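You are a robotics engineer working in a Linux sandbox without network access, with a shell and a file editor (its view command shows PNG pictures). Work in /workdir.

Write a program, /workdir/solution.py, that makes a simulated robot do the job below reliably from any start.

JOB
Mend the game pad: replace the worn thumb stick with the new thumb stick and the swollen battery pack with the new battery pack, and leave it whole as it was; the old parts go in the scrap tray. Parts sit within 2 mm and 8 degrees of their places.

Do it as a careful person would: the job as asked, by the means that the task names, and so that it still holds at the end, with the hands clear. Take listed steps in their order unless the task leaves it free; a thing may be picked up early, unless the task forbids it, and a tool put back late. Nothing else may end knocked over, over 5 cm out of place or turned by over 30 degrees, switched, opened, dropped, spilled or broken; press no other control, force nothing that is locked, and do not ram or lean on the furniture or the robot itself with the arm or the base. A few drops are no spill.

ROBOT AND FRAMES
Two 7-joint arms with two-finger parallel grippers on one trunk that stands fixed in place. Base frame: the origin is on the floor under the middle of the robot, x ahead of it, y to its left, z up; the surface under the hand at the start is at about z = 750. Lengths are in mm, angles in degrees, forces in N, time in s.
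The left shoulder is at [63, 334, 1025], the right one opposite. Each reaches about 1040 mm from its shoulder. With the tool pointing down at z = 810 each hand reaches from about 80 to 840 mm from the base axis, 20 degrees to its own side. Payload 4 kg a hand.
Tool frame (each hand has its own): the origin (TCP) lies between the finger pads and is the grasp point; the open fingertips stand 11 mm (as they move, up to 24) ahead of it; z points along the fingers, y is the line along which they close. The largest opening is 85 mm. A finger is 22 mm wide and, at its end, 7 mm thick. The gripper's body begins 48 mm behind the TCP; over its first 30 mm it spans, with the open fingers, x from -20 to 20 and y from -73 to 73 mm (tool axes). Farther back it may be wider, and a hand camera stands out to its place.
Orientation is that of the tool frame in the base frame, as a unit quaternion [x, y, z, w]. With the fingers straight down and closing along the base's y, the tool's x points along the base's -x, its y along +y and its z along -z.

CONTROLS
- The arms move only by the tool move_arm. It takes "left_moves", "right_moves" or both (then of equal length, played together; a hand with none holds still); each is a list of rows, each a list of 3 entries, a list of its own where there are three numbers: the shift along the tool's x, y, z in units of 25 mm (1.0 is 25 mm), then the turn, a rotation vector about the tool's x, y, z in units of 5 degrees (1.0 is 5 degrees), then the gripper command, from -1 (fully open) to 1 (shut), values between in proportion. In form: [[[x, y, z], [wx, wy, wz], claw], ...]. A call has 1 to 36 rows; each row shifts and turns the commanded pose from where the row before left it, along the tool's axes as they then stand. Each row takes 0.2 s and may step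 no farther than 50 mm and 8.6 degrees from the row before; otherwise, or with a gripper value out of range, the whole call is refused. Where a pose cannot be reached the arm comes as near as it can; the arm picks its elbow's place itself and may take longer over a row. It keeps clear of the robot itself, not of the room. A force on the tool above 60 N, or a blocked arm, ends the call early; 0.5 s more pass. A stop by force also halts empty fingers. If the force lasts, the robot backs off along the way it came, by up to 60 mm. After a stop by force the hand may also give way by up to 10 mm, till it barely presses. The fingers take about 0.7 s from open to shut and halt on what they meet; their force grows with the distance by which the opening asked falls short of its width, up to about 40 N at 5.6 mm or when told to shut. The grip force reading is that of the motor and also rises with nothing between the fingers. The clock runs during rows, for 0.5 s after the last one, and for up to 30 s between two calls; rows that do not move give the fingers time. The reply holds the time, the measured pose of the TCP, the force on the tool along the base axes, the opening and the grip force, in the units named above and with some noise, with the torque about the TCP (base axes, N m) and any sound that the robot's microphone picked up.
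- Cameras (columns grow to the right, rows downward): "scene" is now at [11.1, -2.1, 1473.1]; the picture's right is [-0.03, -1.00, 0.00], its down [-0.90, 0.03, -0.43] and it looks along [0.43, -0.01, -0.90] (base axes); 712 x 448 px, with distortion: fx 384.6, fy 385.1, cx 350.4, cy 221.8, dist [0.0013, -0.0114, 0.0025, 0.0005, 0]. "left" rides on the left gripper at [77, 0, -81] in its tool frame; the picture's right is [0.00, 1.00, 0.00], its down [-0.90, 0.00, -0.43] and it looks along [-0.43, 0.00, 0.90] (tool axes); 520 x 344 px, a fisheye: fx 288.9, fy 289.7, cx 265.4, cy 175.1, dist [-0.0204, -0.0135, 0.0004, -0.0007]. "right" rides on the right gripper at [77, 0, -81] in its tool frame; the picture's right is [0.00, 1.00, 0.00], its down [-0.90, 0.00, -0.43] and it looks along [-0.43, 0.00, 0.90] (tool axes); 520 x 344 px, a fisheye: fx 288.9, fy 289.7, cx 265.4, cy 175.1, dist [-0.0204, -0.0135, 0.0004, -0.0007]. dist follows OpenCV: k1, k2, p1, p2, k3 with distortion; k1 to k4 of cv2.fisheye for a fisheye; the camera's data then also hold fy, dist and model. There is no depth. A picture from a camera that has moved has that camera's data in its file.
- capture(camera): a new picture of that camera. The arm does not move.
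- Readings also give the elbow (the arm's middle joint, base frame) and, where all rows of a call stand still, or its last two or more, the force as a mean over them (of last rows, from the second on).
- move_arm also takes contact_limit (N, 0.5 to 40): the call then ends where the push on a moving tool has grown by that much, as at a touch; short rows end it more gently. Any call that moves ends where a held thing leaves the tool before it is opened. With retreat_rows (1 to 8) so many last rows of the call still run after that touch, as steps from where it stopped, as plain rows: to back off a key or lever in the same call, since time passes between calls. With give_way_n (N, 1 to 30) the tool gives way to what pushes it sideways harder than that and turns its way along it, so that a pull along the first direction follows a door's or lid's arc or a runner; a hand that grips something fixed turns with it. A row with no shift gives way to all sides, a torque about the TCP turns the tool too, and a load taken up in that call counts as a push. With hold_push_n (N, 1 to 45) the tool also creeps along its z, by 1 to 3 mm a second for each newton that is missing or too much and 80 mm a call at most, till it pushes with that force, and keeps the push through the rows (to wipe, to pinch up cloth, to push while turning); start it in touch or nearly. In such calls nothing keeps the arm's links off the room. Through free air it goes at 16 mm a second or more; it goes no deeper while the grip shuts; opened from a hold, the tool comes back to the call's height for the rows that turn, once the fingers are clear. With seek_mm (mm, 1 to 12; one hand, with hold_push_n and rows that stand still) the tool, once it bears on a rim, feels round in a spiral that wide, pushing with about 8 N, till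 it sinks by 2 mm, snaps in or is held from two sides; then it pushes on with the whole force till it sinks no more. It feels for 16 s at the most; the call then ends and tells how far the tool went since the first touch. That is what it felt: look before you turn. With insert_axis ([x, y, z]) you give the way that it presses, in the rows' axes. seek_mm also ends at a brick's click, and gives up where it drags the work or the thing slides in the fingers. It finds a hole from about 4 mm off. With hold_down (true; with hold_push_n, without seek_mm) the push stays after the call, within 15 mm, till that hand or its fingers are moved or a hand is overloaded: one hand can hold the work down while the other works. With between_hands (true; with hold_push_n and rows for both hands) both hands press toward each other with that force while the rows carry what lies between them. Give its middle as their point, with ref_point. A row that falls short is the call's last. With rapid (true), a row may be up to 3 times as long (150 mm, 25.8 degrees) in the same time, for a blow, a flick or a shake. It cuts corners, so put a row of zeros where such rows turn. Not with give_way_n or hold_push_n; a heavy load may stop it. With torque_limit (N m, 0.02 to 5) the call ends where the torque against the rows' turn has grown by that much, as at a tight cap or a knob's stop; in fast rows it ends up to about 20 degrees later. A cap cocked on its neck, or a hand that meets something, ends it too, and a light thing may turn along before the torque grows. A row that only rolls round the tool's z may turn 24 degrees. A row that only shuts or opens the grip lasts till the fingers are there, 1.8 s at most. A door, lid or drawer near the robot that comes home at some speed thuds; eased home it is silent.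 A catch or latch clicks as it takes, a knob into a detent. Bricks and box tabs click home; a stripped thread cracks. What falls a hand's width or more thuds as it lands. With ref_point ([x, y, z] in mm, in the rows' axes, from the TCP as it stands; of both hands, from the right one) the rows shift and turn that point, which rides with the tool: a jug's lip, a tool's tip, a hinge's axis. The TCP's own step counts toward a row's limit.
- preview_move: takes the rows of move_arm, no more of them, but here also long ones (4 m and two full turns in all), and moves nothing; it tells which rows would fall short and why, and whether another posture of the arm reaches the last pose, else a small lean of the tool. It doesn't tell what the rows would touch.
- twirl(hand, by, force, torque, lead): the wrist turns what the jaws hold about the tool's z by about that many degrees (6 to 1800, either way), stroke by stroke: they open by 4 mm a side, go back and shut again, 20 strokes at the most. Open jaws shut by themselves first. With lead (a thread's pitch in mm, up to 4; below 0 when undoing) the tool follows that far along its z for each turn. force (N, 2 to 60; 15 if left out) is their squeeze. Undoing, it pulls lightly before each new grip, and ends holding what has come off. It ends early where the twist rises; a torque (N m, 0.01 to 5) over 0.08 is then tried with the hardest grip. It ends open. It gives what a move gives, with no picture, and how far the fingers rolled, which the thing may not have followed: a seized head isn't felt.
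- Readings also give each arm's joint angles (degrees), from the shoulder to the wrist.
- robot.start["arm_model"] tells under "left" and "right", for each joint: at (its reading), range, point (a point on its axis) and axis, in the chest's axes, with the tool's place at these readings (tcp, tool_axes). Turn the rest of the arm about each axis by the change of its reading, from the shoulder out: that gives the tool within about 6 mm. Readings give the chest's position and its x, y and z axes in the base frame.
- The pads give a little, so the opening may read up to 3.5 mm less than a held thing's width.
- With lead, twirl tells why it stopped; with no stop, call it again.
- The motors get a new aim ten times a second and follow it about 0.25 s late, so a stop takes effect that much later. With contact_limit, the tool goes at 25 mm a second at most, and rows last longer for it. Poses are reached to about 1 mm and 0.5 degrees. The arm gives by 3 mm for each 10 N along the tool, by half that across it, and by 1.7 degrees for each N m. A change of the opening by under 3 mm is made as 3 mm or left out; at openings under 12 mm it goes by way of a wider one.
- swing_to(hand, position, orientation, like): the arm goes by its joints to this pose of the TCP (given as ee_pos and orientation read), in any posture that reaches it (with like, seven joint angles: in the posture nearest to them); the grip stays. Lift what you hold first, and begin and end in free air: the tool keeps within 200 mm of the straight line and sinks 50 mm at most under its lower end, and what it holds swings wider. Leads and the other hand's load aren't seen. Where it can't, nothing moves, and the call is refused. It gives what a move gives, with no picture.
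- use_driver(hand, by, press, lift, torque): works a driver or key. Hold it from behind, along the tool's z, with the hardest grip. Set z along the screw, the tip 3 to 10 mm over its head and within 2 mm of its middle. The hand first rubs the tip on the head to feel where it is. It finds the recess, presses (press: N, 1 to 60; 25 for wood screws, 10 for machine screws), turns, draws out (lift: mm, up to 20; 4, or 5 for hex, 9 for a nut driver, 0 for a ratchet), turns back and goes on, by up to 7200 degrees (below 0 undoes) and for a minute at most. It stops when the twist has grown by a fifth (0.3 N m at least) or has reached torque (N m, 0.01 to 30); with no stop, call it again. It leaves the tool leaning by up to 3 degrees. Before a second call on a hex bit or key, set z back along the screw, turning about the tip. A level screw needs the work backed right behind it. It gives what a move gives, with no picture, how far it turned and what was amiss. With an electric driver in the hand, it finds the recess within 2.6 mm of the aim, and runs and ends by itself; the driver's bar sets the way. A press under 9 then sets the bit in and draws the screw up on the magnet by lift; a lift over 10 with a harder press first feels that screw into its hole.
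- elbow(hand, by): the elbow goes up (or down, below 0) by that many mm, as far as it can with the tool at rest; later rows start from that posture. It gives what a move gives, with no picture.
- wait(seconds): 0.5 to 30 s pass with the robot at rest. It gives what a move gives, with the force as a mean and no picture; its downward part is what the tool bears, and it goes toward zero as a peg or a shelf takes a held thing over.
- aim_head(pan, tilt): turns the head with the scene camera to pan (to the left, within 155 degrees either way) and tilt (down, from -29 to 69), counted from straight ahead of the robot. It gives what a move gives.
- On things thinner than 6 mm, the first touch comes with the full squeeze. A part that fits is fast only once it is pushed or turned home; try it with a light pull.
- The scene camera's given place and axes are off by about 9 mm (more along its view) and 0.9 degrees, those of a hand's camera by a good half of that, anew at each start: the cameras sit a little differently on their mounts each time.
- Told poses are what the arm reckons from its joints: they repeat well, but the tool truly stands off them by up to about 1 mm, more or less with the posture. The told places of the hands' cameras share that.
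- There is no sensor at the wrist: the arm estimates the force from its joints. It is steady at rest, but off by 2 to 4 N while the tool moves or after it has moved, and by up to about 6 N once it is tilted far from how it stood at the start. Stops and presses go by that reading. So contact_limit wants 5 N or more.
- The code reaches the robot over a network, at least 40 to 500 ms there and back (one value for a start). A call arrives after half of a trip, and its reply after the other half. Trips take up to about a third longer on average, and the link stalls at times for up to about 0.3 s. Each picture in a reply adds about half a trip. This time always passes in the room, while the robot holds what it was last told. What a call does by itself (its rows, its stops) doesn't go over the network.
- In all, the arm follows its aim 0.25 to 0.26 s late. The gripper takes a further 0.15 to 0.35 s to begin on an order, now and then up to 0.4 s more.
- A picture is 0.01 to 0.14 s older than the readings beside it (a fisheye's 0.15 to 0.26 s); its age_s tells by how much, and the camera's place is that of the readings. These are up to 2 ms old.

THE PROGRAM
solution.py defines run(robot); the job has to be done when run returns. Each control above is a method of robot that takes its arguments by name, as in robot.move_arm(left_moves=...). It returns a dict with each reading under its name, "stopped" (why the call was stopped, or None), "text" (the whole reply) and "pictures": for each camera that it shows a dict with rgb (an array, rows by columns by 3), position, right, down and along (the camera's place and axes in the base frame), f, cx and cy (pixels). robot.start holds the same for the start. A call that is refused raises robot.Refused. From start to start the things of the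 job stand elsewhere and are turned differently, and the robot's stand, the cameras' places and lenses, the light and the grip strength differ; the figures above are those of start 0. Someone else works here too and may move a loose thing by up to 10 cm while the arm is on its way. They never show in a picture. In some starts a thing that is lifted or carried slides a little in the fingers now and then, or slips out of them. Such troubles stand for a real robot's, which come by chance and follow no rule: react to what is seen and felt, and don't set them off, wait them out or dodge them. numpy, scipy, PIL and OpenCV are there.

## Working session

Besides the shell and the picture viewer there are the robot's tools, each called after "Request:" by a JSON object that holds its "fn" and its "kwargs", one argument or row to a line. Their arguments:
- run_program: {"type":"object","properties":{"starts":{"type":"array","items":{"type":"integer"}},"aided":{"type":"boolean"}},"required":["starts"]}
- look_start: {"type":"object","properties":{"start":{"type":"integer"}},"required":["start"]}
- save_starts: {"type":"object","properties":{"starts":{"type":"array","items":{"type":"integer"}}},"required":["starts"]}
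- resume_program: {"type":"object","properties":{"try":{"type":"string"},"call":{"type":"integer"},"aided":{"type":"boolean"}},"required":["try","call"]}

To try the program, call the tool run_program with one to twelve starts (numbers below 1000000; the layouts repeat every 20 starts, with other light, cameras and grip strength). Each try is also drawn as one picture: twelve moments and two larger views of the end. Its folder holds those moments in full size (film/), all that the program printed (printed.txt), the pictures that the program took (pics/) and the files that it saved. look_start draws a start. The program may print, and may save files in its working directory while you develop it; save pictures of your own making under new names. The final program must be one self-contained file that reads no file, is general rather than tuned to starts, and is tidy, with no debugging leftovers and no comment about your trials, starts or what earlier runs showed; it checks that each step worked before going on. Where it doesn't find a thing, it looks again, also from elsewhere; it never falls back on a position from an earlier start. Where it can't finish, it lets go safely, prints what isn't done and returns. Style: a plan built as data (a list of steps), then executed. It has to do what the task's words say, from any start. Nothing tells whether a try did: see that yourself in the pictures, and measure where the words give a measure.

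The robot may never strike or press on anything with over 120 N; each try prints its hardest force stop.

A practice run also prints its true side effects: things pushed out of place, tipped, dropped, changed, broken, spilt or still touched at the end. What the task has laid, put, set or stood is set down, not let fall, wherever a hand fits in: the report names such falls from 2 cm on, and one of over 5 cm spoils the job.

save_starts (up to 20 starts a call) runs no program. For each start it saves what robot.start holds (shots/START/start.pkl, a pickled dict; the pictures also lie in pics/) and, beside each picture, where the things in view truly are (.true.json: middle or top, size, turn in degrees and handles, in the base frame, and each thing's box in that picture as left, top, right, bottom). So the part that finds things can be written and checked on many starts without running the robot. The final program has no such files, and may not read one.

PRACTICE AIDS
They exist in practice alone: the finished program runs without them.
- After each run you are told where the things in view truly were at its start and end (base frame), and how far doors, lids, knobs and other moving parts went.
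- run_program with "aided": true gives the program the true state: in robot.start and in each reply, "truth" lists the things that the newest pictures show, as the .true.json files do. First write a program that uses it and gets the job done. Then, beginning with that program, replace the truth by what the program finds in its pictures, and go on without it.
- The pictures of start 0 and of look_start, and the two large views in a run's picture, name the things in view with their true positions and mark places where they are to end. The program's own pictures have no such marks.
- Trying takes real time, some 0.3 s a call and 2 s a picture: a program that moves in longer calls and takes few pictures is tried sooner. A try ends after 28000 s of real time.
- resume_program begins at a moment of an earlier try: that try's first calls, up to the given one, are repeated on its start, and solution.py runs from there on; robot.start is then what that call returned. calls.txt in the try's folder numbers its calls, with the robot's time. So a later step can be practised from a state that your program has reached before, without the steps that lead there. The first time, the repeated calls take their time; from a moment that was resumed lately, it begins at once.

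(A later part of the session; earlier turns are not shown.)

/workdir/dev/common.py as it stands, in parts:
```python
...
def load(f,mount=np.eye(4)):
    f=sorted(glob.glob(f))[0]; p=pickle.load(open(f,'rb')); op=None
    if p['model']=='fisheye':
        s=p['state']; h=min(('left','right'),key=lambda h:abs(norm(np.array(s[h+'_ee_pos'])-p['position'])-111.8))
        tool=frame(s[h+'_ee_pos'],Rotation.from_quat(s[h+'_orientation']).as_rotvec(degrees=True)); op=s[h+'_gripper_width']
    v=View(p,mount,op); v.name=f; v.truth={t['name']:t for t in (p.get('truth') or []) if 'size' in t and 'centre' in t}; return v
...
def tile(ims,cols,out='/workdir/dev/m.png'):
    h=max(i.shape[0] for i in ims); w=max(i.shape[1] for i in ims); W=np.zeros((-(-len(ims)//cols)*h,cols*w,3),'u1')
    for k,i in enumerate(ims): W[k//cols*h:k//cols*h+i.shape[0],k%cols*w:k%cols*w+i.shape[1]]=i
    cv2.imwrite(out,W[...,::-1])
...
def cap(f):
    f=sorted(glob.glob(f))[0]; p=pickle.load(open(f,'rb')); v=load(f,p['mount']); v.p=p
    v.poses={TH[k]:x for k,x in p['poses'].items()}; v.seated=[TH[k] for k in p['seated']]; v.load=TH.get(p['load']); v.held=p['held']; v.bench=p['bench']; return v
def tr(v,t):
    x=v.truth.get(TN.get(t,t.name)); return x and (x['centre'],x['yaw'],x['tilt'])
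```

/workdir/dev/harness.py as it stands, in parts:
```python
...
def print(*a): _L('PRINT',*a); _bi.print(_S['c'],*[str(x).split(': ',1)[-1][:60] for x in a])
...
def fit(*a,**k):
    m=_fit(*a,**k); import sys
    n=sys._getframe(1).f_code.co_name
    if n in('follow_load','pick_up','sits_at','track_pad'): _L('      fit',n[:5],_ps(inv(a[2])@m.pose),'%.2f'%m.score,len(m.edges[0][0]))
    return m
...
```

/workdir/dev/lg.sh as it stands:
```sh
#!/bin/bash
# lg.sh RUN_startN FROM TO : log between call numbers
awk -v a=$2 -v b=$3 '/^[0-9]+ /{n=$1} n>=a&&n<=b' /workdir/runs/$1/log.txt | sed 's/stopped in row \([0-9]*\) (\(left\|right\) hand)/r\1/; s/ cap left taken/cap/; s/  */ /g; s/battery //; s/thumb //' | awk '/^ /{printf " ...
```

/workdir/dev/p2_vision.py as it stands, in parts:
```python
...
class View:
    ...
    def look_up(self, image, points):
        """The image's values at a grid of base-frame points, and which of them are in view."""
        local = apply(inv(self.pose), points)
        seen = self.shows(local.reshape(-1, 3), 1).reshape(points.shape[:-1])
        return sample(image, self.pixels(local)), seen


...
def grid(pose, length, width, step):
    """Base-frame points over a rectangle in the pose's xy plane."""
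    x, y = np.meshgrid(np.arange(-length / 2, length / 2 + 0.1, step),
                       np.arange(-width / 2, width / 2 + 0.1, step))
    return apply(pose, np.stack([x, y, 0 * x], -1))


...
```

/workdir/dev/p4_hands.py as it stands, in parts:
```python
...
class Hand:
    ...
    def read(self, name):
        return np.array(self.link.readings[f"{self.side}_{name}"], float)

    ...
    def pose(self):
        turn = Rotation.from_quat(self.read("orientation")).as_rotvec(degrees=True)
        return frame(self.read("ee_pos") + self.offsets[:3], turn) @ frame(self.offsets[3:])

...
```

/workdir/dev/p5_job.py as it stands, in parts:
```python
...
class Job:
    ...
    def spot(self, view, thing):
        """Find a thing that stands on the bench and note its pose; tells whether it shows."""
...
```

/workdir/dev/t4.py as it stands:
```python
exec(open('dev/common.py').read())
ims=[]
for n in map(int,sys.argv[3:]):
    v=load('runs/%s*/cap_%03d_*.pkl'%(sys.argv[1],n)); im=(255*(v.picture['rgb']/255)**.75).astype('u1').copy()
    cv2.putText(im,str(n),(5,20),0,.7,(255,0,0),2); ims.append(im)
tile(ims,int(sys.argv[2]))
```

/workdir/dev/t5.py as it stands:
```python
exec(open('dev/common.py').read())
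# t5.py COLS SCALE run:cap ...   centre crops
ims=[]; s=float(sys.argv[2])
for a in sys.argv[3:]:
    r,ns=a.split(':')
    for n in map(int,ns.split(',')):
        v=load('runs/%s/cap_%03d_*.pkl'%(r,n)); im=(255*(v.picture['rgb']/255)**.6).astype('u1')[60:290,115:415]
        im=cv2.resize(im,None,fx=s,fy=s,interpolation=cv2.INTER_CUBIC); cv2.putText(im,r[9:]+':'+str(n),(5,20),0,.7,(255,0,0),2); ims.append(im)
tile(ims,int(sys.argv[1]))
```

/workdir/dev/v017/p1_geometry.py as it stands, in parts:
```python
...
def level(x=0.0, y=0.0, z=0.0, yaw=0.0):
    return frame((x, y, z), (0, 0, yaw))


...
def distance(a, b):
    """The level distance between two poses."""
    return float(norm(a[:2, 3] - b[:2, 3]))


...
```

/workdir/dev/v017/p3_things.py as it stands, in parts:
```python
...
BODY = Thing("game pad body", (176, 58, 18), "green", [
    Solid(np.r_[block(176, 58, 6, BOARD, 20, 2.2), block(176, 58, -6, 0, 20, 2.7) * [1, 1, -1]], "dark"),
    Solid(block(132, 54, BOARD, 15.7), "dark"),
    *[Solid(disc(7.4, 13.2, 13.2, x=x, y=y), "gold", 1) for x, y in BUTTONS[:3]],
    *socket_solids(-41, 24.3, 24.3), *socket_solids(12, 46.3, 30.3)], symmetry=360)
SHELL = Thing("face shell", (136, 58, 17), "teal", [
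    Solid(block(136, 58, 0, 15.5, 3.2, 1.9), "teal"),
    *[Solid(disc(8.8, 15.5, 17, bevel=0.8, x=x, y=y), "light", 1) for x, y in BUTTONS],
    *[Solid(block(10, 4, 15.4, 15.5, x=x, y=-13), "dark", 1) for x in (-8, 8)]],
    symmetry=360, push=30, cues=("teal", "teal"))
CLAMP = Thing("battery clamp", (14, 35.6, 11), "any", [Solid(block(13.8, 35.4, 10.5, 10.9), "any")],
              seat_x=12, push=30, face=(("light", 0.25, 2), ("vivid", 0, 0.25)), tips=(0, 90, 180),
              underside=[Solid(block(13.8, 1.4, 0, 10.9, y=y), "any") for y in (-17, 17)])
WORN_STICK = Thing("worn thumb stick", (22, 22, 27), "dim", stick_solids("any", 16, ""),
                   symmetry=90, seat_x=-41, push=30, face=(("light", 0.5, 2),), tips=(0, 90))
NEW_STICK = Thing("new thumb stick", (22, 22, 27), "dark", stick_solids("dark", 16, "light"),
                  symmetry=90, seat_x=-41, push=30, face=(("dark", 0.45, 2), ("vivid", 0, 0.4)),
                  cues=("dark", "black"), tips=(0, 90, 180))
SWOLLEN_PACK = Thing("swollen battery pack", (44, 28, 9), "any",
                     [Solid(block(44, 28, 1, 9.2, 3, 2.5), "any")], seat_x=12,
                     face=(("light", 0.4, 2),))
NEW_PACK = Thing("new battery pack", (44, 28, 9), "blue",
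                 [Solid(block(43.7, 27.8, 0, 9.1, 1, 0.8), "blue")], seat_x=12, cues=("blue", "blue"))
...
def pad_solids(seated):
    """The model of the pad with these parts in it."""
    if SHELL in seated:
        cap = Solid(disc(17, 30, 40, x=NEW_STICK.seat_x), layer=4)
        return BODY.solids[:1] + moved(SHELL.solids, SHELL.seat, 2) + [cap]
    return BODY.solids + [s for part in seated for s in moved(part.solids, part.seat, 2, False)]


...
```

View /workdir/dev/m.png

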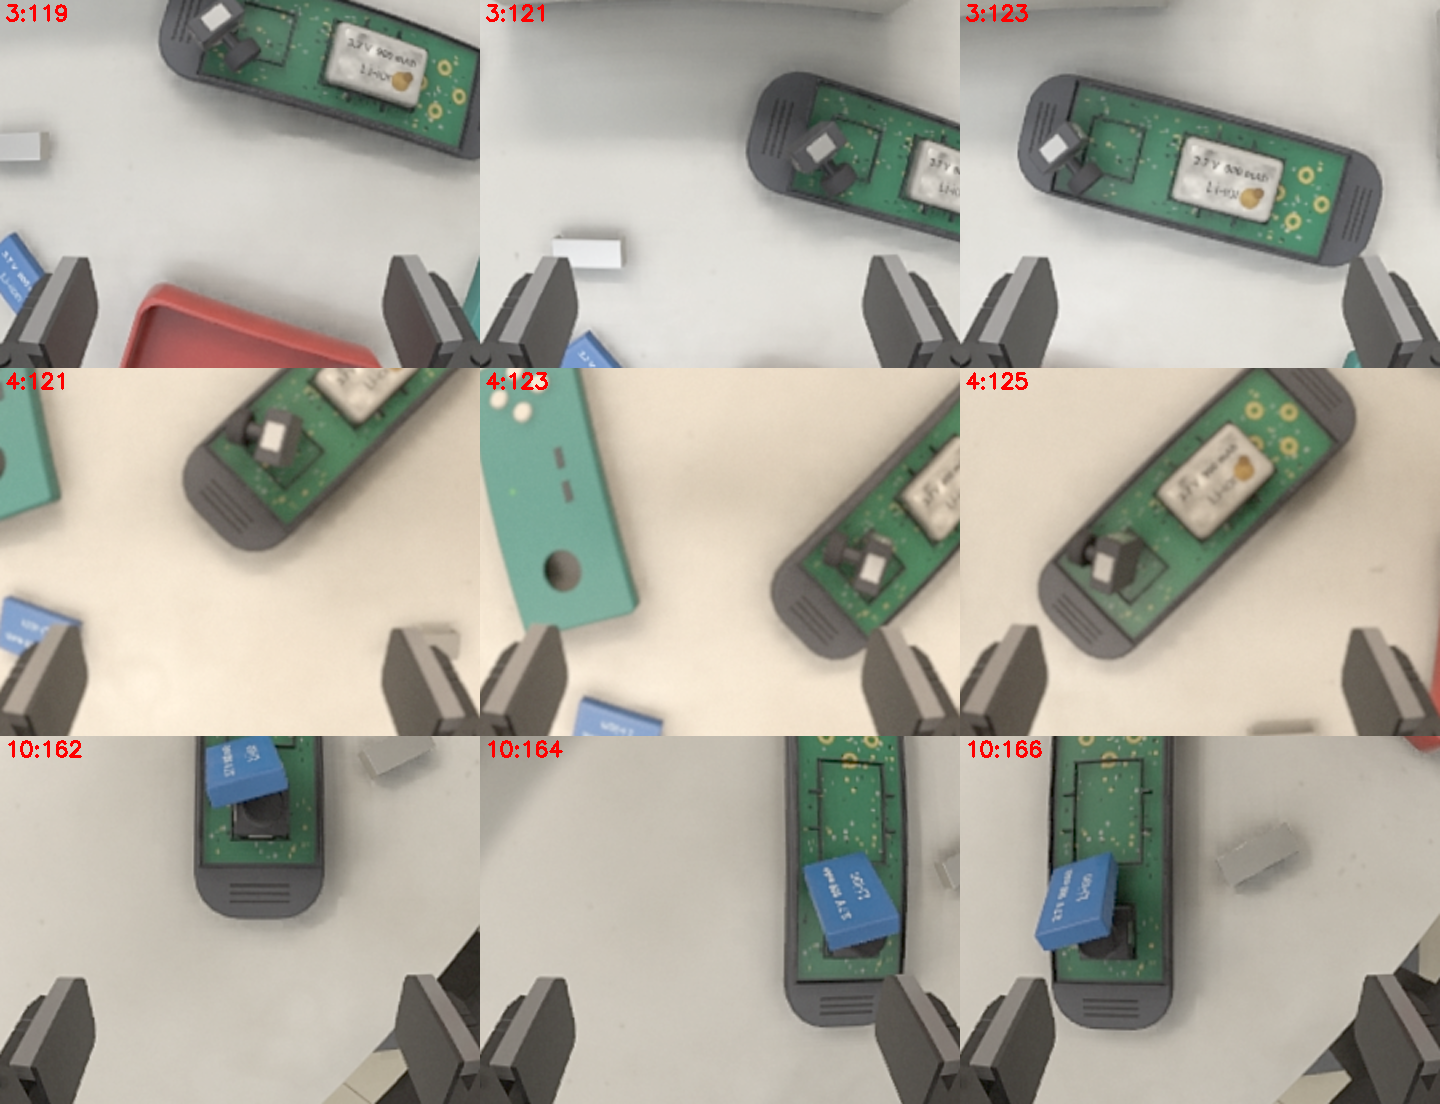

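```bash
cd /workdir && cat > dev/lf.sh <<'EOF'
#!/bin/bash
# lf.sh RUN_startN FROM TO : only the telling lines
/workdir/dev/lg.sh $1 $2 $3 ${4:-260} | grep -v "^[0-9]* l \(move\|swin\|aim_\)[^|:]*$" | grep -v "^[0-9]* cap *$" | grep -v "^> \(examine\|let_go\|install\|search\|pick_up\|scrap\|set_aside\|in_tray\)" | sed 's/ F [-0-9. ]* w / w /; s/ j [-0-9]* [-0-9]* [-0-9]* / /; s/ anyhow [^|]*|//; s/ move [0-9]* / /; s/ t[0-9]* P / /'
EOF
chmod +x dev/lf.sh; echo "=== 1"; dev/lf.sh 019_start1 64 72; echo "=== 5"; dev/lf.sh 019_start5 88 140; echo "=== 9";  dev/lf.sh 019_start9 138 146; dev/lf.sh 019_start9 180 230; echo "=== 19"; dev/lf.sh 019_start19 90 152
```

```text
=== 1

64 r swin 0 308.6 -505.7 1010.1 w 0.0  | TRUE clamp 446 4 783 y-129 t0
65 r 308.9 -505.2 1010.0 w 0.0  | held (-5.4 -0.3 28.6 y0.2 t0.3) 35.6 0.0 0.0 0.0 6.0
> put_away
66 l 310.5 33.5 811.7 w 35.6  | TRUE clamp 307 29 790 y-129 t0
67 l cont=7 311.2 33.3 777.2 w 35.6 r9: TOUCH | TRUE clamp 307 28 756 y-129 t0
68 l 311.2 33.2 777.2 w 48.1  | TRUE clamp 307 29 756 y-129 t0
70 cap | spot clamp (230.3 -20.0 750.1 y179.4 t0.0) ['0.88', '0.86', '0.58']
> take_out worn stick
> view_pad
72 cap | fit track (2.1 -0.2 0.0 y-0.0 t0.0) 0.99 248
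> hold_body
=== 5

88 r swin 0 312.8 -504.9 1010.1 w 0.0 
89 r 312.9 -504.8 1010.0 w 0.0  | held (-0.1 0.3 28.3 y0.4 t0.3) 22.0 0.0 0.0 0.0 0.0
> lay_in_tray
DROP ws 1 0.2 0
90 l 333.2 -31.6 816.4 w 22.1  | TRUE wstick 334 -32 802 y-57 t0
91 l 333.1 -31.6 816.5 w 37.9  | TRUE wstick 323 -37 782 y-70 t42
92 l 333.8 -31.8 834.5 w 37.9  | TRUE wstick 323 -37 782 y-70 t43
PRINT scrap the worn stick: the worn thumb stick has slipped
100 cap | spot scrap tray (350.0 -254.7 750.0 y0.2 t0.0) ['1.00', '1.00'] | in_tray False [-26. 0.]
108 cap | examine [342. -15.] 0.58 (335.8 -6.8 774.9 y111.2 t77.0) 90
114 cap | examine [352. -32.] 0.68 (351.1 -33.7 762.6 y-67.6 t9.3) 0
120 cap | examine [208. -68.] 0.24 (218.0 -67.4 750.0 y-86.6 t0.0) 0
125 cap scene taken
132 cap | examine [ 442. -122.] 0.47 (436.8 -130.5 750.0 y-62.5 t0.0) 0
136 l cont=7 343.2 -30.4 816.7 w 34.3 r16: TOUCH | TRUE wstick 322 -37 781 y-71 t47
137 l cont=7 343.4 -31.3 816.1 w 34.3 r2: TOUCH | TRUE body 340 -14 759 y-68 t0; wstick 322 -38 781 y-73 t49
PRINT scrap the worn stick: the fingers missed the worn thumb stick
140 cap | spot scrap tray (349.7 -254.8 750.0 y0.2 t0.0) ['1.00', '1.00'] | in_tray False [-26. 0.]
=== 9

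139 cap | spot new stick (331.9 304.9 750.1 y72.8 t0.0) ['0.89', '0.89']
141 l cont=7 331.3 304.1 778.0 w 34.3  | TRUE nstick 399 324 763 y169 t0
PRINT fit the new stick: the fingers missed the new thumb stick

180 l 414.5 80.1 791.3 w 28.0  | TRUE body 422 87 759 y-139 t0; nstick 453 115 777 y-138 t0; spack 413 79 767 y-139 t0
181 l 414.1 80.0 806.6 w 28.0  | TRUE spack 413 79 783 y-139 t0 | held (-0.0 -0.4 28.5 y-0.1 t0.2) 28.0 0.0 0.0 0.0 0.0
> lay_in_tray
DROP sp 1 0.7 0
182 l 356.3 -50.8 826.1 w 28.0  | TRUE spack 355 -51 802 y-164 t0
183 l 356.4 -50.7 826.1 w 44.1  | TRUE body 422 88 759 y-139 t0; nstick 453 115 777 y-139 t0; spack 363 -8 754 y163 t0
PRINT scrap the swollen pack: the swollen battery pack has slipped
190 cap | spot scrap tray (351.3 -104.2 750.1 y-179.9 t0.0) ['1.00', '1.00'] | in_tray False [22. 0.]
198 cap | examine [362. -15.] 0.50 (358.4 -9.9 750.1 y159.1 t0.0) 0
204 cap | examine [285. 20.] 0.00 0 0
210 cap | examine [404. 248.] 0.00 0 0
215 cap scene taken
222 cap | examine [ 385. -108.] 0.00 0 0
228 cap | examine [390. 58.] 0.00 0 0
=== 19

90 l 379.4 102.8 818.0 w 22.1  | TRUE wstick 379 103 803 y-123 t0
91 l 379.3 102.9 818.0 w 22.1  | TRUE wstick 379 103 803 y-138 t0
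92 l 365.8 89.8 805.9 w 22.1  | TRUE wstick 376 99 800 y-138 t65
93 l 365.8 90.0 806.0 w 38.0  | TRUE wstick 376 84 776 y124 t111; spack 349 58 767 y-123 t0
PRINT scrap the worn stick: the worn thumb stick has slipped
100 cap | spot scrap tray (350.8 -105.7 750.0 y179.9 t0.0) ['1.00', '1.00'] | in_tray False [-26. 0.]
108 cap | examine [339. 48.] 0.60 (347.1 46.2 765.3 y-121.0 t17.7) 0
114 cap | examine [350. 60.] 0.61 (347.0 46.2 763.9 y-121.2 t12.6) 0
120 cap | examine [272. 155.] 0.50 (265.4 143.6 750.0 y177.6 t0.0) 0
125 cap scene taken
132 cap | examine [268. 132.] 0.46 (266.8 141.4 750.0 y-125.2 t0.0) 0
138 cap | examine [418. 125.] 0.00 0 0
144 cap | examine [385. 145.] 0.00 0 0
149 l 347.9 54.5 798.6 w 0.0  | TRUE body 360 66 759 y-123 t0; wstick 379 82 776 y125 t112; spack 353 55 767 y-123 t0
150 l 347.9 54.5 798.6 w 34.0  | TRUE wstick 379 82 775 y126 t112
PRINT scrap the worn stick: the fingers missed the worn thumb stick
```

```bash
cd /workdir && python3 dev/t5.py 3 1.6 019_start5:104,106,108 019_start9:194,196,198 019_start19:110,112,114; cp dev/m.png dev/m2.png; python3 dev/t4.py 019_start1/ 2 70 72
```

```text
Traceback (most recent call last):
  File "/workdir/dev/t4.py", line 4, in <module>
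    v=load('runs/%s*/cap_%03d_*.pkl'%(sys.argv[1],n)); im=(255*(v.picture['rgb']/255)**.75).astype('u1').copy()
  File "<string>", line 6, in load
IndexError: list index out of range
```

View /workdir/dev/m2.png

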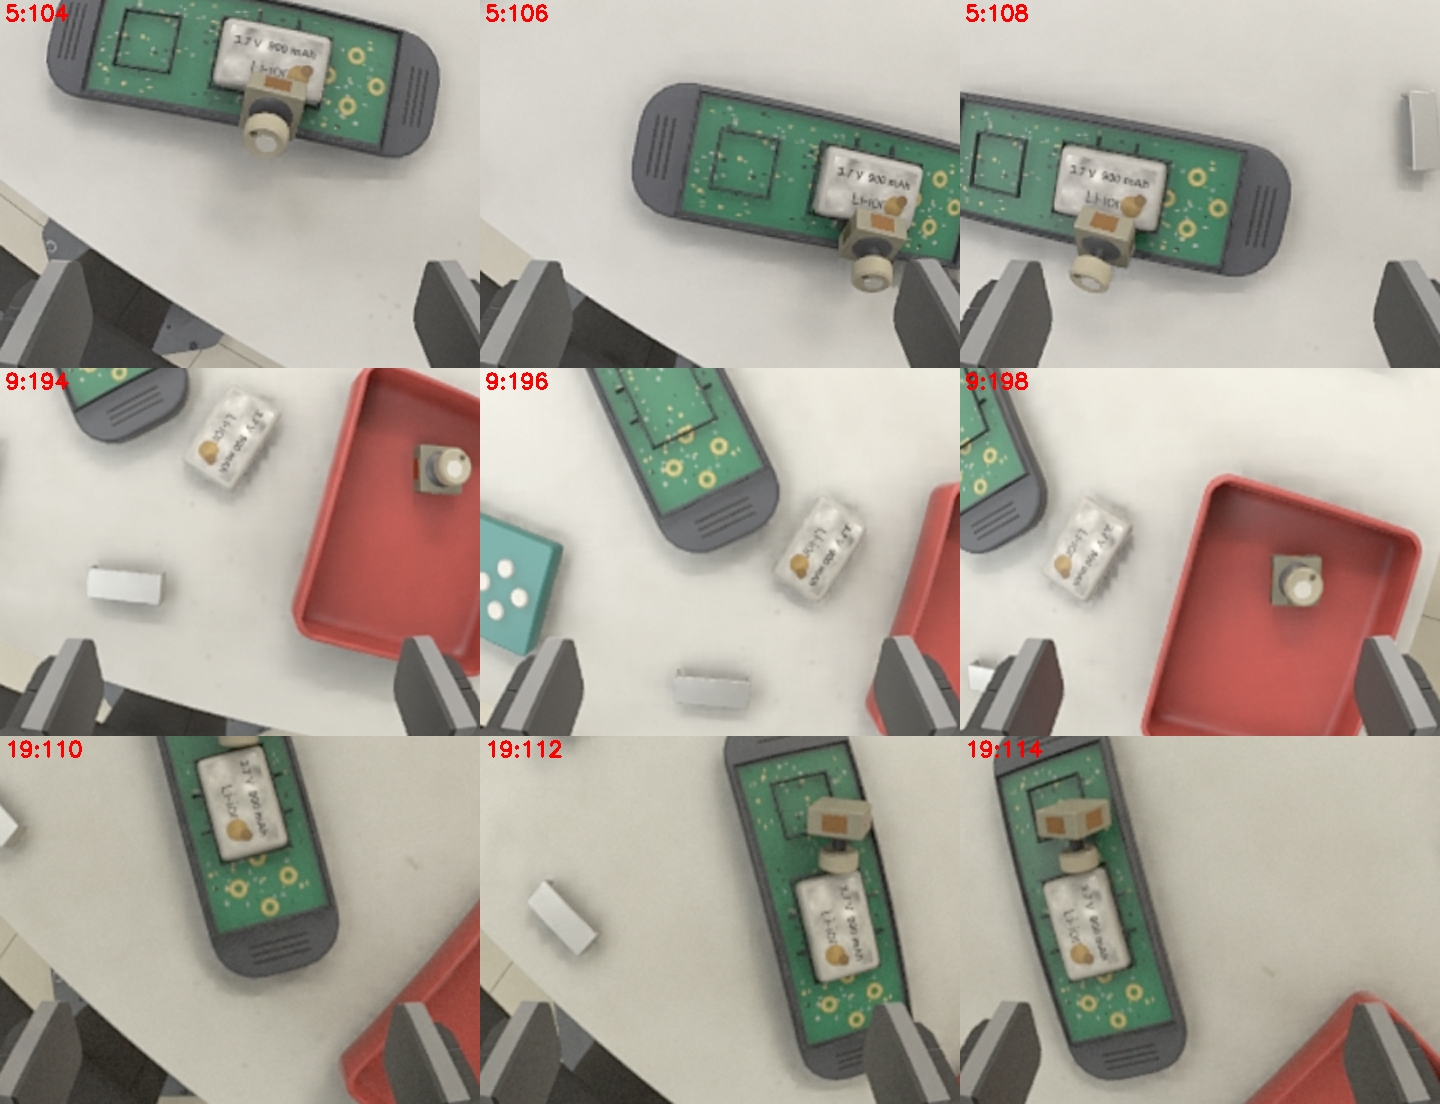

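View /workdir/dev/m.png

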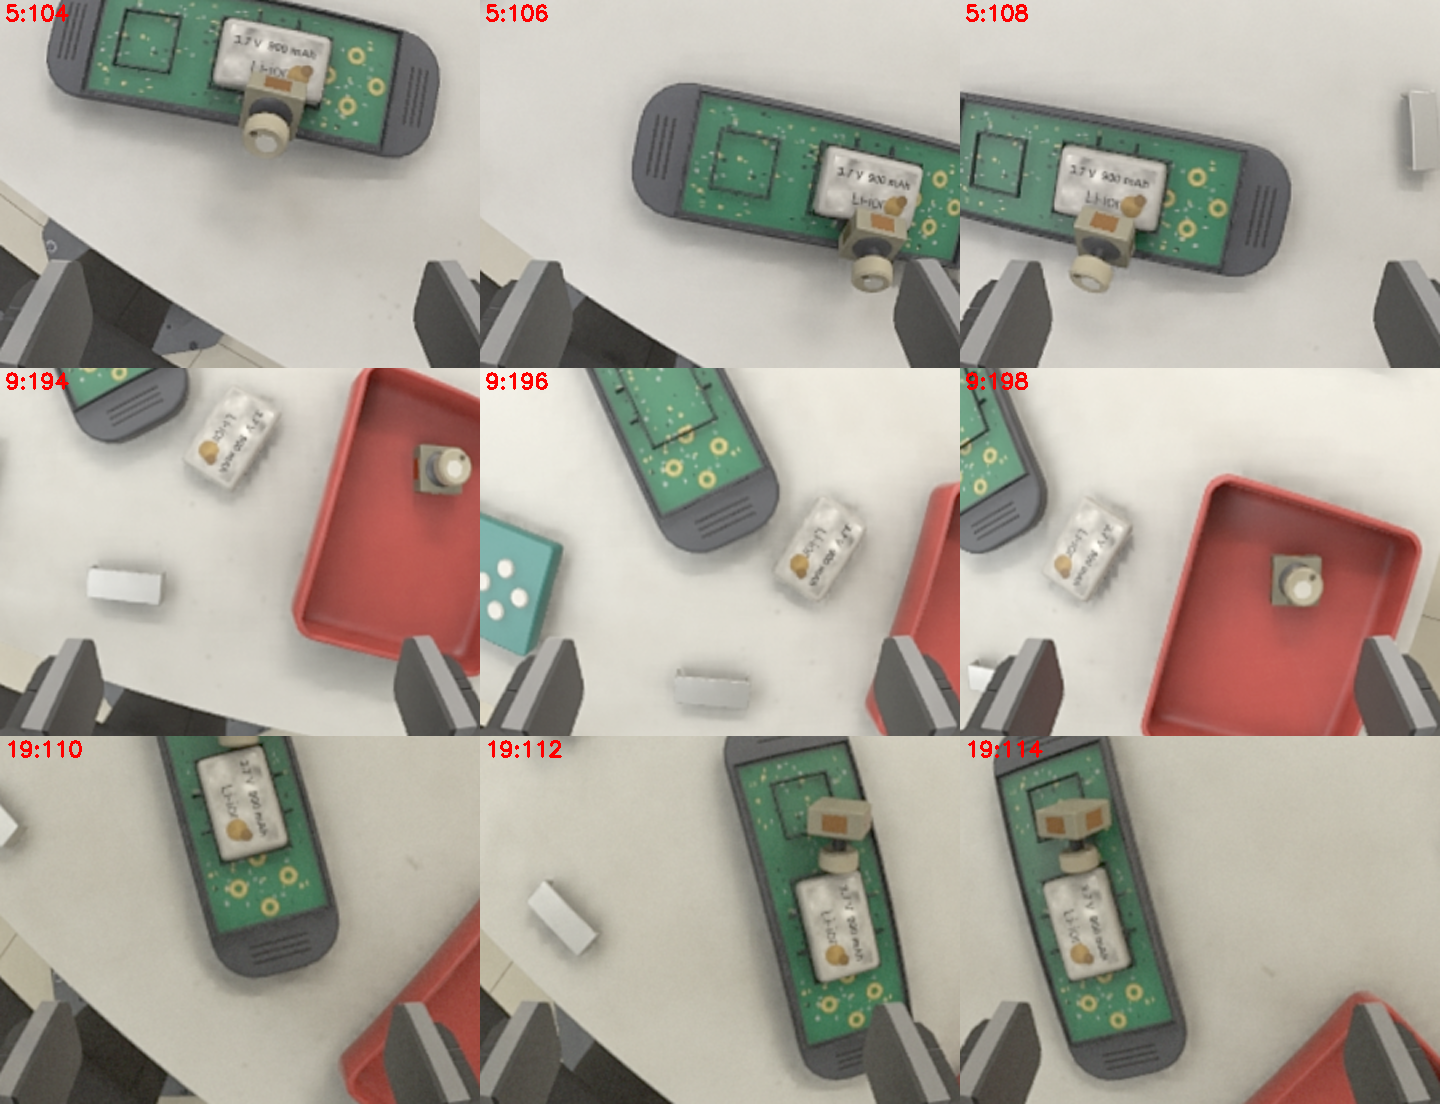

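```bash
cd /workdir && dev/lg.sh 019_start10 312 330 260 | grep -v "^>" ; dev/lg.sh 019_start3 354 360 300 | grep -v "^>"; echo; echo == 16; dev/lf.sh 019_start16 64 130 200; python3 - <<'EOF'
import pickle
p=pickle.load(open('/workdir/runs/019_start10/cap_162_left.pkl','rb'))
for t in p['truth']:
    if t['name']=='battery pack': print(t)
EOF
```

```text
312 cap | anyhow 0.03 (212.0 4.5 750.1 y-6.1 t2.4) 0 | examine [225. -5.] 0.03 (212.0 4.5 750.1 y-6.1 t2.4) 0
313 l move 5 t748 P 233.6 -60.3 919.7 F -0.8 0.9 0.1 w 85.2 j -1 96 -125 
314 l swin 0 t754 P 307.4 504.7 1009.9 F 0.8 -0.8 -0.1 w 85.2 j 11 111 -54 
315 l move 5 t756 P 307.5 504.6 1009.7 F 0.8 -0.2 -0.2 w 85.2 j 11 111 -53 
316 l aim_ 0 t758 P 307.5 504.6 1009.8 F 0.8 -0.3 -0.1 w 85.2 j 11 111 -53 
317 cap scene taken
318 l move 23 t764 P 99.5 84.1 881.5 F -1.0 0.5 0.0 w 85.2 j -107 126 -99 left hand out of reach, approached as far as the arm can: row 18 (row 18: the arm would meet the robot's body; short by 8.0 mm and 1.0 degrees)
PRINT fit the new pack: the left arm fell short of its aim
PRINT Not done: fit the new pack; put the battery clamp back; put the face shell back; take the hands clear
cpu 37.786376945 wall 05:25:32

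354 l move 8 t833 P 358.2 -220.3 855.7 F 1.2 -0.4 -3.0 w 85.1 j 2 56 -106 
355 cap | anyhow 0.23 (337.9 -153.1 773.4 y73.5 t3.1) 0 | examine [ 355. -165.] 0.21 (342.5 -144.4 785.0 y74.7 t82.9) 90
356 l move 10 t843 P 231.0 -255.6 864.6 F -0.9 -1.3 -0.1 w 85.1 j 0 53 -117 left hand out of reach, approached as far as the arm can: row 6 (row 6: the arm would meet the other arm; short by 8.0 mm and 0.0 degrees)
PRINT fit the new stick: the left arm fell short of its aim
357 l move 4 t846 P 230.7 -255.2 882.6 F 0.6 -0.6 -2.9 w 85.1 j -81 51 -139 left hand out of reach, approached as far as the arm can: row 1 (row 1: the arm would meet the other arm; short by 9.0 mm and 0.0 degrees)
PRINT fit the new stick: the left arm fell short of its aim
358 l move 4 t847 P 230.5 -255.3 882.7 F 0.6 -0.7 -2.8 w 85.1 j -81 51 -139 left hand out of reach, approached as far as the arm can: row 1 (row 1: the arm would meet the other arm; short by 19.0 mm and 0.0 degrees)
PRINT fit the new stick: the left arm fell short of its aim
PRINT Not done: fit the new stick; scrap the swollen pack; fit the new battery pack; put the battery clamp back; put the face shell back; take the hands clear
cpu 172.235291714 wall 05:30:33

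== 16

64 l 422.9 48.2 812.4 w 35.5  | TRUE clamp 418 44 791 y-136 t0
65 l 422.5 48.3 812.3 w 35.5  | TRUE clamp 416 49 791 y179 t0
66 l 404.8 48.2 801.3 w 35.5  | TRUE clamp 422 48 787 y178 t65
67 l 404.8 48.0 801.2 w 51.5  | TRUE clamp 395 49 756 y-8 t180
PRINT take the clamp off: the battery clamp has slipped
80 cap | examine [332. 70.] 0.63 (336.6 57.4 775.3 y131.2 t19.9) 180
86 cap | examine [362. 108.] 0.57 (359.8 117.5 772.5 y133.2 t16.9) 180
92 cap | examine [322. 52.] 0.66 (333.6 58.2 772.0 y130.7 t79.7) 90
97 cap scene taken
104 cap | examine [388. 32.] 0.68 (394.4 49.6 761.0 y-8.4 t0.0) 180
110 l 392.9 36.3 792.7 w 14.0  | TRUE clamp 395 49 771 y-8 t180 | held (-8.2 -0.1 29.9 y89.8 t10.2) 14.0 90.0 -10.0 0.0 8.9
> put_away
111 l 425.4 9.1 810.6 w 14.0  | TRUE clamp 427 22 788 y-8 t180
112 l cont=7 425.5 9.2 777.7 w 14.0 r9: TOUCH | TRUE clamp 427 22 756 y-8 t180
122 cap | examine [425. 19.] 0.68 (426.8 21.9 761.0 y-6.5 t0.0) 180
128 cap | examine [335. 72.] 0.58 (337.1 62.6 773.5 y134.1 t76.7) 90
{'name': 'battery pack', 'centre': [366.0, 55.0, 785.0], 'size': [44.0, 28.0, 9.0], 'yaw': -43.0, 'tilt': 56, 'foot_top_z': [762.0, 807.0]}
```

```bash
cd /workdir
mkdir -p dev/v019 && cp dev/p?_*.py dev/harness.py dev/mock.py dev/v019/
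cat > dev/t6.py <<'EOF'
exec(open('dev/common.py').read())
ims=[]; ims2=[]
for d in sorted(glob.glob('runs/01[79]_start*')):
    got=0;g2=0
    for f in sorted(glob.glob(d+'/cap_*left.pkl')):
        v=cap(f)
        if v.p['mount'] is None: continue
        if not got and v.seated==[WORN_STICK,SWOLLEN_PACK] and not v.load and distance(v.tool,v.poses[BODY])<20:
            m=fit([v],pad_solids(v.seated),v.poses[BODY]); got=1
            rgb,_=v.look_up(v.rgb,grid(m.pose@level(-12,0,22),110,44,0.35)); ims.append((np.clip(rgb[::-1]*.8,0,1)**.8*255).astype('u1'))
tile(ims,4)
EOF
python3 dev/t6.py
```

```text
(no output)
```

View /workdir/dev/m.png

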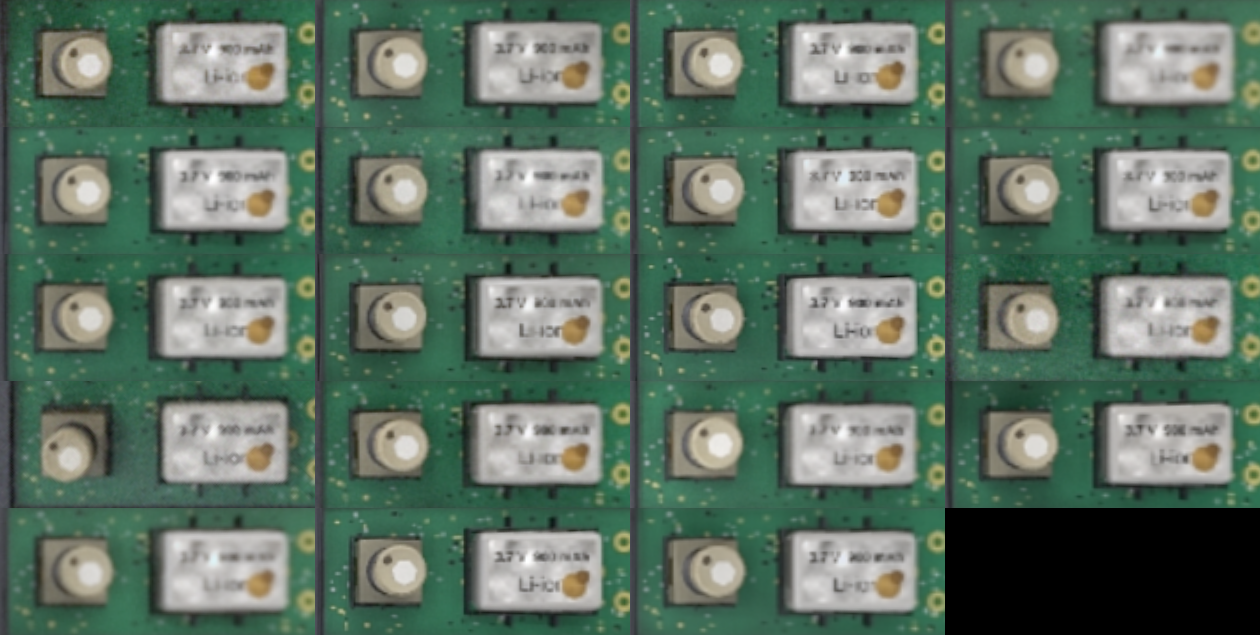

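```bash
cd /workdir && cat > dev/mkset.py <<'EOF'
exec(open('dev/common.py').read())
import re
# triples of examine views that have the sought part within 35 mm of the aim
out=[]
for d in sorted(glob.glob('runs/0[1-9][0-9]_start*')):
    if not os.path.exists(d+'/log.txt') or d<'runs/019': continue
    part=None;caps=[];seen={}
    for l in open(d+'/log.txt'):
        if l.startswith('> examine'): part=l[10:].strip(); caps=[]
        m=re.match(r'(\d+) +cap left',l)
        if m: caps.append(int(m[1]))
        m=re.match(r' +examine \[ *(-?\d+)\. +(-?\d+)\.',l)
        if m and len(caps)==3:
            fs=['%s/cap_%03d_left.pkl'%(d,c) for c in caps]; v=cap(fs[-1]); pt=np.array([float(m[1]),float(m[2])])
            if not v.truth: continue
            for P in (SHELL,CLAMP,WORN_STICK,NEW_STICK,SWOLLEN_PACK,NEW_PACK):
                t=tr(v,P) or tr(cap(fs[0]),P); near=bool(t) and np.abs(np.array(t[0][:2])-pt).max()<33
                if P.name!=part and (not near or P in v.seated): continue
                key=(P.name,near,tuple(np.round(np.array(t[0])/6)) if near else tuple(np.round(pt/50)),t[2]//8 if near else 0)
                seen[key]=seen.get(key,0)+1
                if seen[key]<=(2 if near and P.name==part else 1): out.append((P.name,near,fs,pt,t))
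pickle.dump(out,open('dev/set.pkl','wb'))
import collections
print(collections.Counter((o[0],o[1]) for o in out))
for n in sorted({o[0] for o in out}):
    print(n,[(o[2][0][14:16].strip('/'),int(o[4][0][2]),o[4][2]) for o in out if o[1] and o[0]==n])
EOF
python3 dev/mkset.py | sed "s/['(]//g; s/), /; /g; s/, / /g"
cat > dev/t6.py <<'EOF'
exec(open('dev/common.py').read())
def hs(v,x,y):
    s=cv2.GaussianBlur(v.rgb,(0,0),.7); h=cv2.cvtColor(s,cv2.COLOR_RGB2HSV); return h[int(y),int(x)]
def at(r,n,col,row,pts):
    v=cap('runs/%s/cap_%03d*'%(r,n))
    for k,(x,y) in pts.items(): print(r,n,k,hs(v,115+(x-480*col)/1.6,60+(y-368*row)/1.6))
at('019_start5',108,2,0,dict(cont=(1104,222),side=(1125,228),top=(1082,252),collar=(1112,248),cap=(1090,265),pack=(1140,165),stain=(1132,207),board=(1040,170),ledge=(1275,200),clamp=(1425,130),cside=(1405,130),bench=(1200,320),ao=(1100,305)))
at('019_start19',114,2,2,dict(cont=(1058,825),cont2=(1093,820),side=(1076,825),bot=(1075,806),cap=(1072,860),pack=(1085,890),stain=(1084,955),board=(1100,1000),ledge=(1130,1088),clamp=(1400,1000)))
at('019_start9',198,2,1,dict(base=(1280,598),cap=(1312,577),pack=(1075,520),stain=(1065,560),tray=(1280,680),bench=(1150,450),clamp=(978,670)))
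at('019_start9',196,1,1,dict(clamp=(712,690)))
at('019_start3',123,2,0,dict(cont=(1053,146),body=(1070,145),cap=(1085,175),ledge=(1050,95),board=(1150,130)))
at('019_start4',125,2,1,dict(cont=(1103,568),body=(1130,565),b2=(1105,545),cap=(1078,548),ledge=(1085,645),board=(1160,555)))
EOF
python3 dev/t6.py
```

```text
Counter{new thumb stick np.False_): 36 swollen battery pack np.False_): 28 new battery pack np.False_): 24 worn thumb stick np.False_): 20 new battery pack np.True_): 15 battery clamp np.True_): 15 battery clamp np.False_): 15 worn thumb stick np.True_): 14 new thumb stick np.True_): 11 face shell np.False_): 6 face shell np.True_): 5 swollen battery pack np.True_): 2})
battery clamp [1 756 0; 1 756 0; 10 756 0; 16 756 180; 16 756 180; 16 756 180; 16 756 180; 16 756 180; 16 756 180; 16 756 180; 16 756 180; 19 756 0; 19 756 0; 5 756 0; 9 756 0)]
face shell [11 777 27; 11 772 20; 13 759 0; 13 759 0; 2 759 0)]
new battery pack [0 754 0; 0 754 0; 1 767 0; 1 762 21; 1 762 21; 1 762 20; 1 761 20; 1 761 19; 1 761 19; 10 785 56; 10 785 56; 2 785 90; 2 785 90; 5 754 0; 9 754 0)]
new thumb stick [0 763 0; 1 778 0; 1 778 0; 2 773 103; 2 773 103; 2 763 0; 3 778 92; 3 778 92; 4 774 107; 4 774 107; 9 763 0)]
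swollen battery pack [9 754 0; 9 754 0)]
worn thumb stick [19 776 111; 19 775 112; 19 775 112; 19 775 111; 19 775 110; 3 767 0; 5 782 43; 5 782 43; 5 781 49; 5 781 49; 5 781 63; 5 781 63; 9 763 0; 9 767 0)]
019_start5 108 cont [26.17  0.67  0.57]
019_start5 108 side [48.15  0.21  0.67]
019_start5 108 top [46.74  0.21  0.29]
019_start5 108 collar [223.67   0.05   0.15]
019_start5 108 cap [44.16  0.23  0.83]
019_start5 108 pack [28.35  0.03  0.87]
019_start5 108 stain [35.26  0.56  0.64]
019_start5 108 board [154.2    0.44   0.49]
019_start5 108 ledge [234.27   0.11   0.22]
019_start5 108 clamp [49.97  0.04  0.74]
019_start5 108 cside [183.07   0.01   0.47]
019_start5 108 bench [8.68 0.01 0.91]
019_start5 108 ao [22.59  0.01  0.81]
019_start19 114 cont [26.91  0.69  0.44]
019_start19 114 cont2 [27.39  0.71  0.48]
019_start19 114 side [49.45  0.23  0.54]
019_start19 114 bot [47.94  0.21  0.58]
019_start19 114 cap [40.99  0.21  0.66]
019_start19 114 pack [14.83  0.02  0.54]
019_start19 114 stain [34.68  0.54  0.7 ]
019_start19 114 board [147.11   0.5    0.45]
019_start19 114 ledge [43.71  0.02  0.67]
019_start19 114 clamp [23.04  0.09  0.74]
019_start9 198 base [45.94  0.2   0.38]
019_start9 198 cap [41.19  0.32  0.35]
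019_start9 198 pack [35.11  0.02  0.89]
019_start9 198 stain [36.33  0.46  0.81]
019_start9 198 tray [1.42 0.71 0.75]
019_start9 198 bench [35.89  0.01  1.02]
019_start9 198 clamp [221.7    0.06   1.13]
019_start9 196 clamp [218.61   0.03   0.7 ]
019_start3 123 cont [227.24   0.04   0.95]
019_start3 123 body [230.88   0.1    0.33]
019_start3 123 cap [245.39   0.07   0.22]
019_start3 123 ledge [226.54   0.11   0.27]
019_start3 123 board [150.18   0.5    0.35]
019_start4 125 cont [219.29   0.03   0.83]
019_start4 125 body [117.14   0.06   0.16]
019_start4 125 b2 [234.16   0.06   0.26]
019_start4 125 cap [258.89   0.04   0.2 ]
019_start4 125 ledge [230.71   0.1    0.42]
019_start4 125 board [149.39   0.44   0.36]
```

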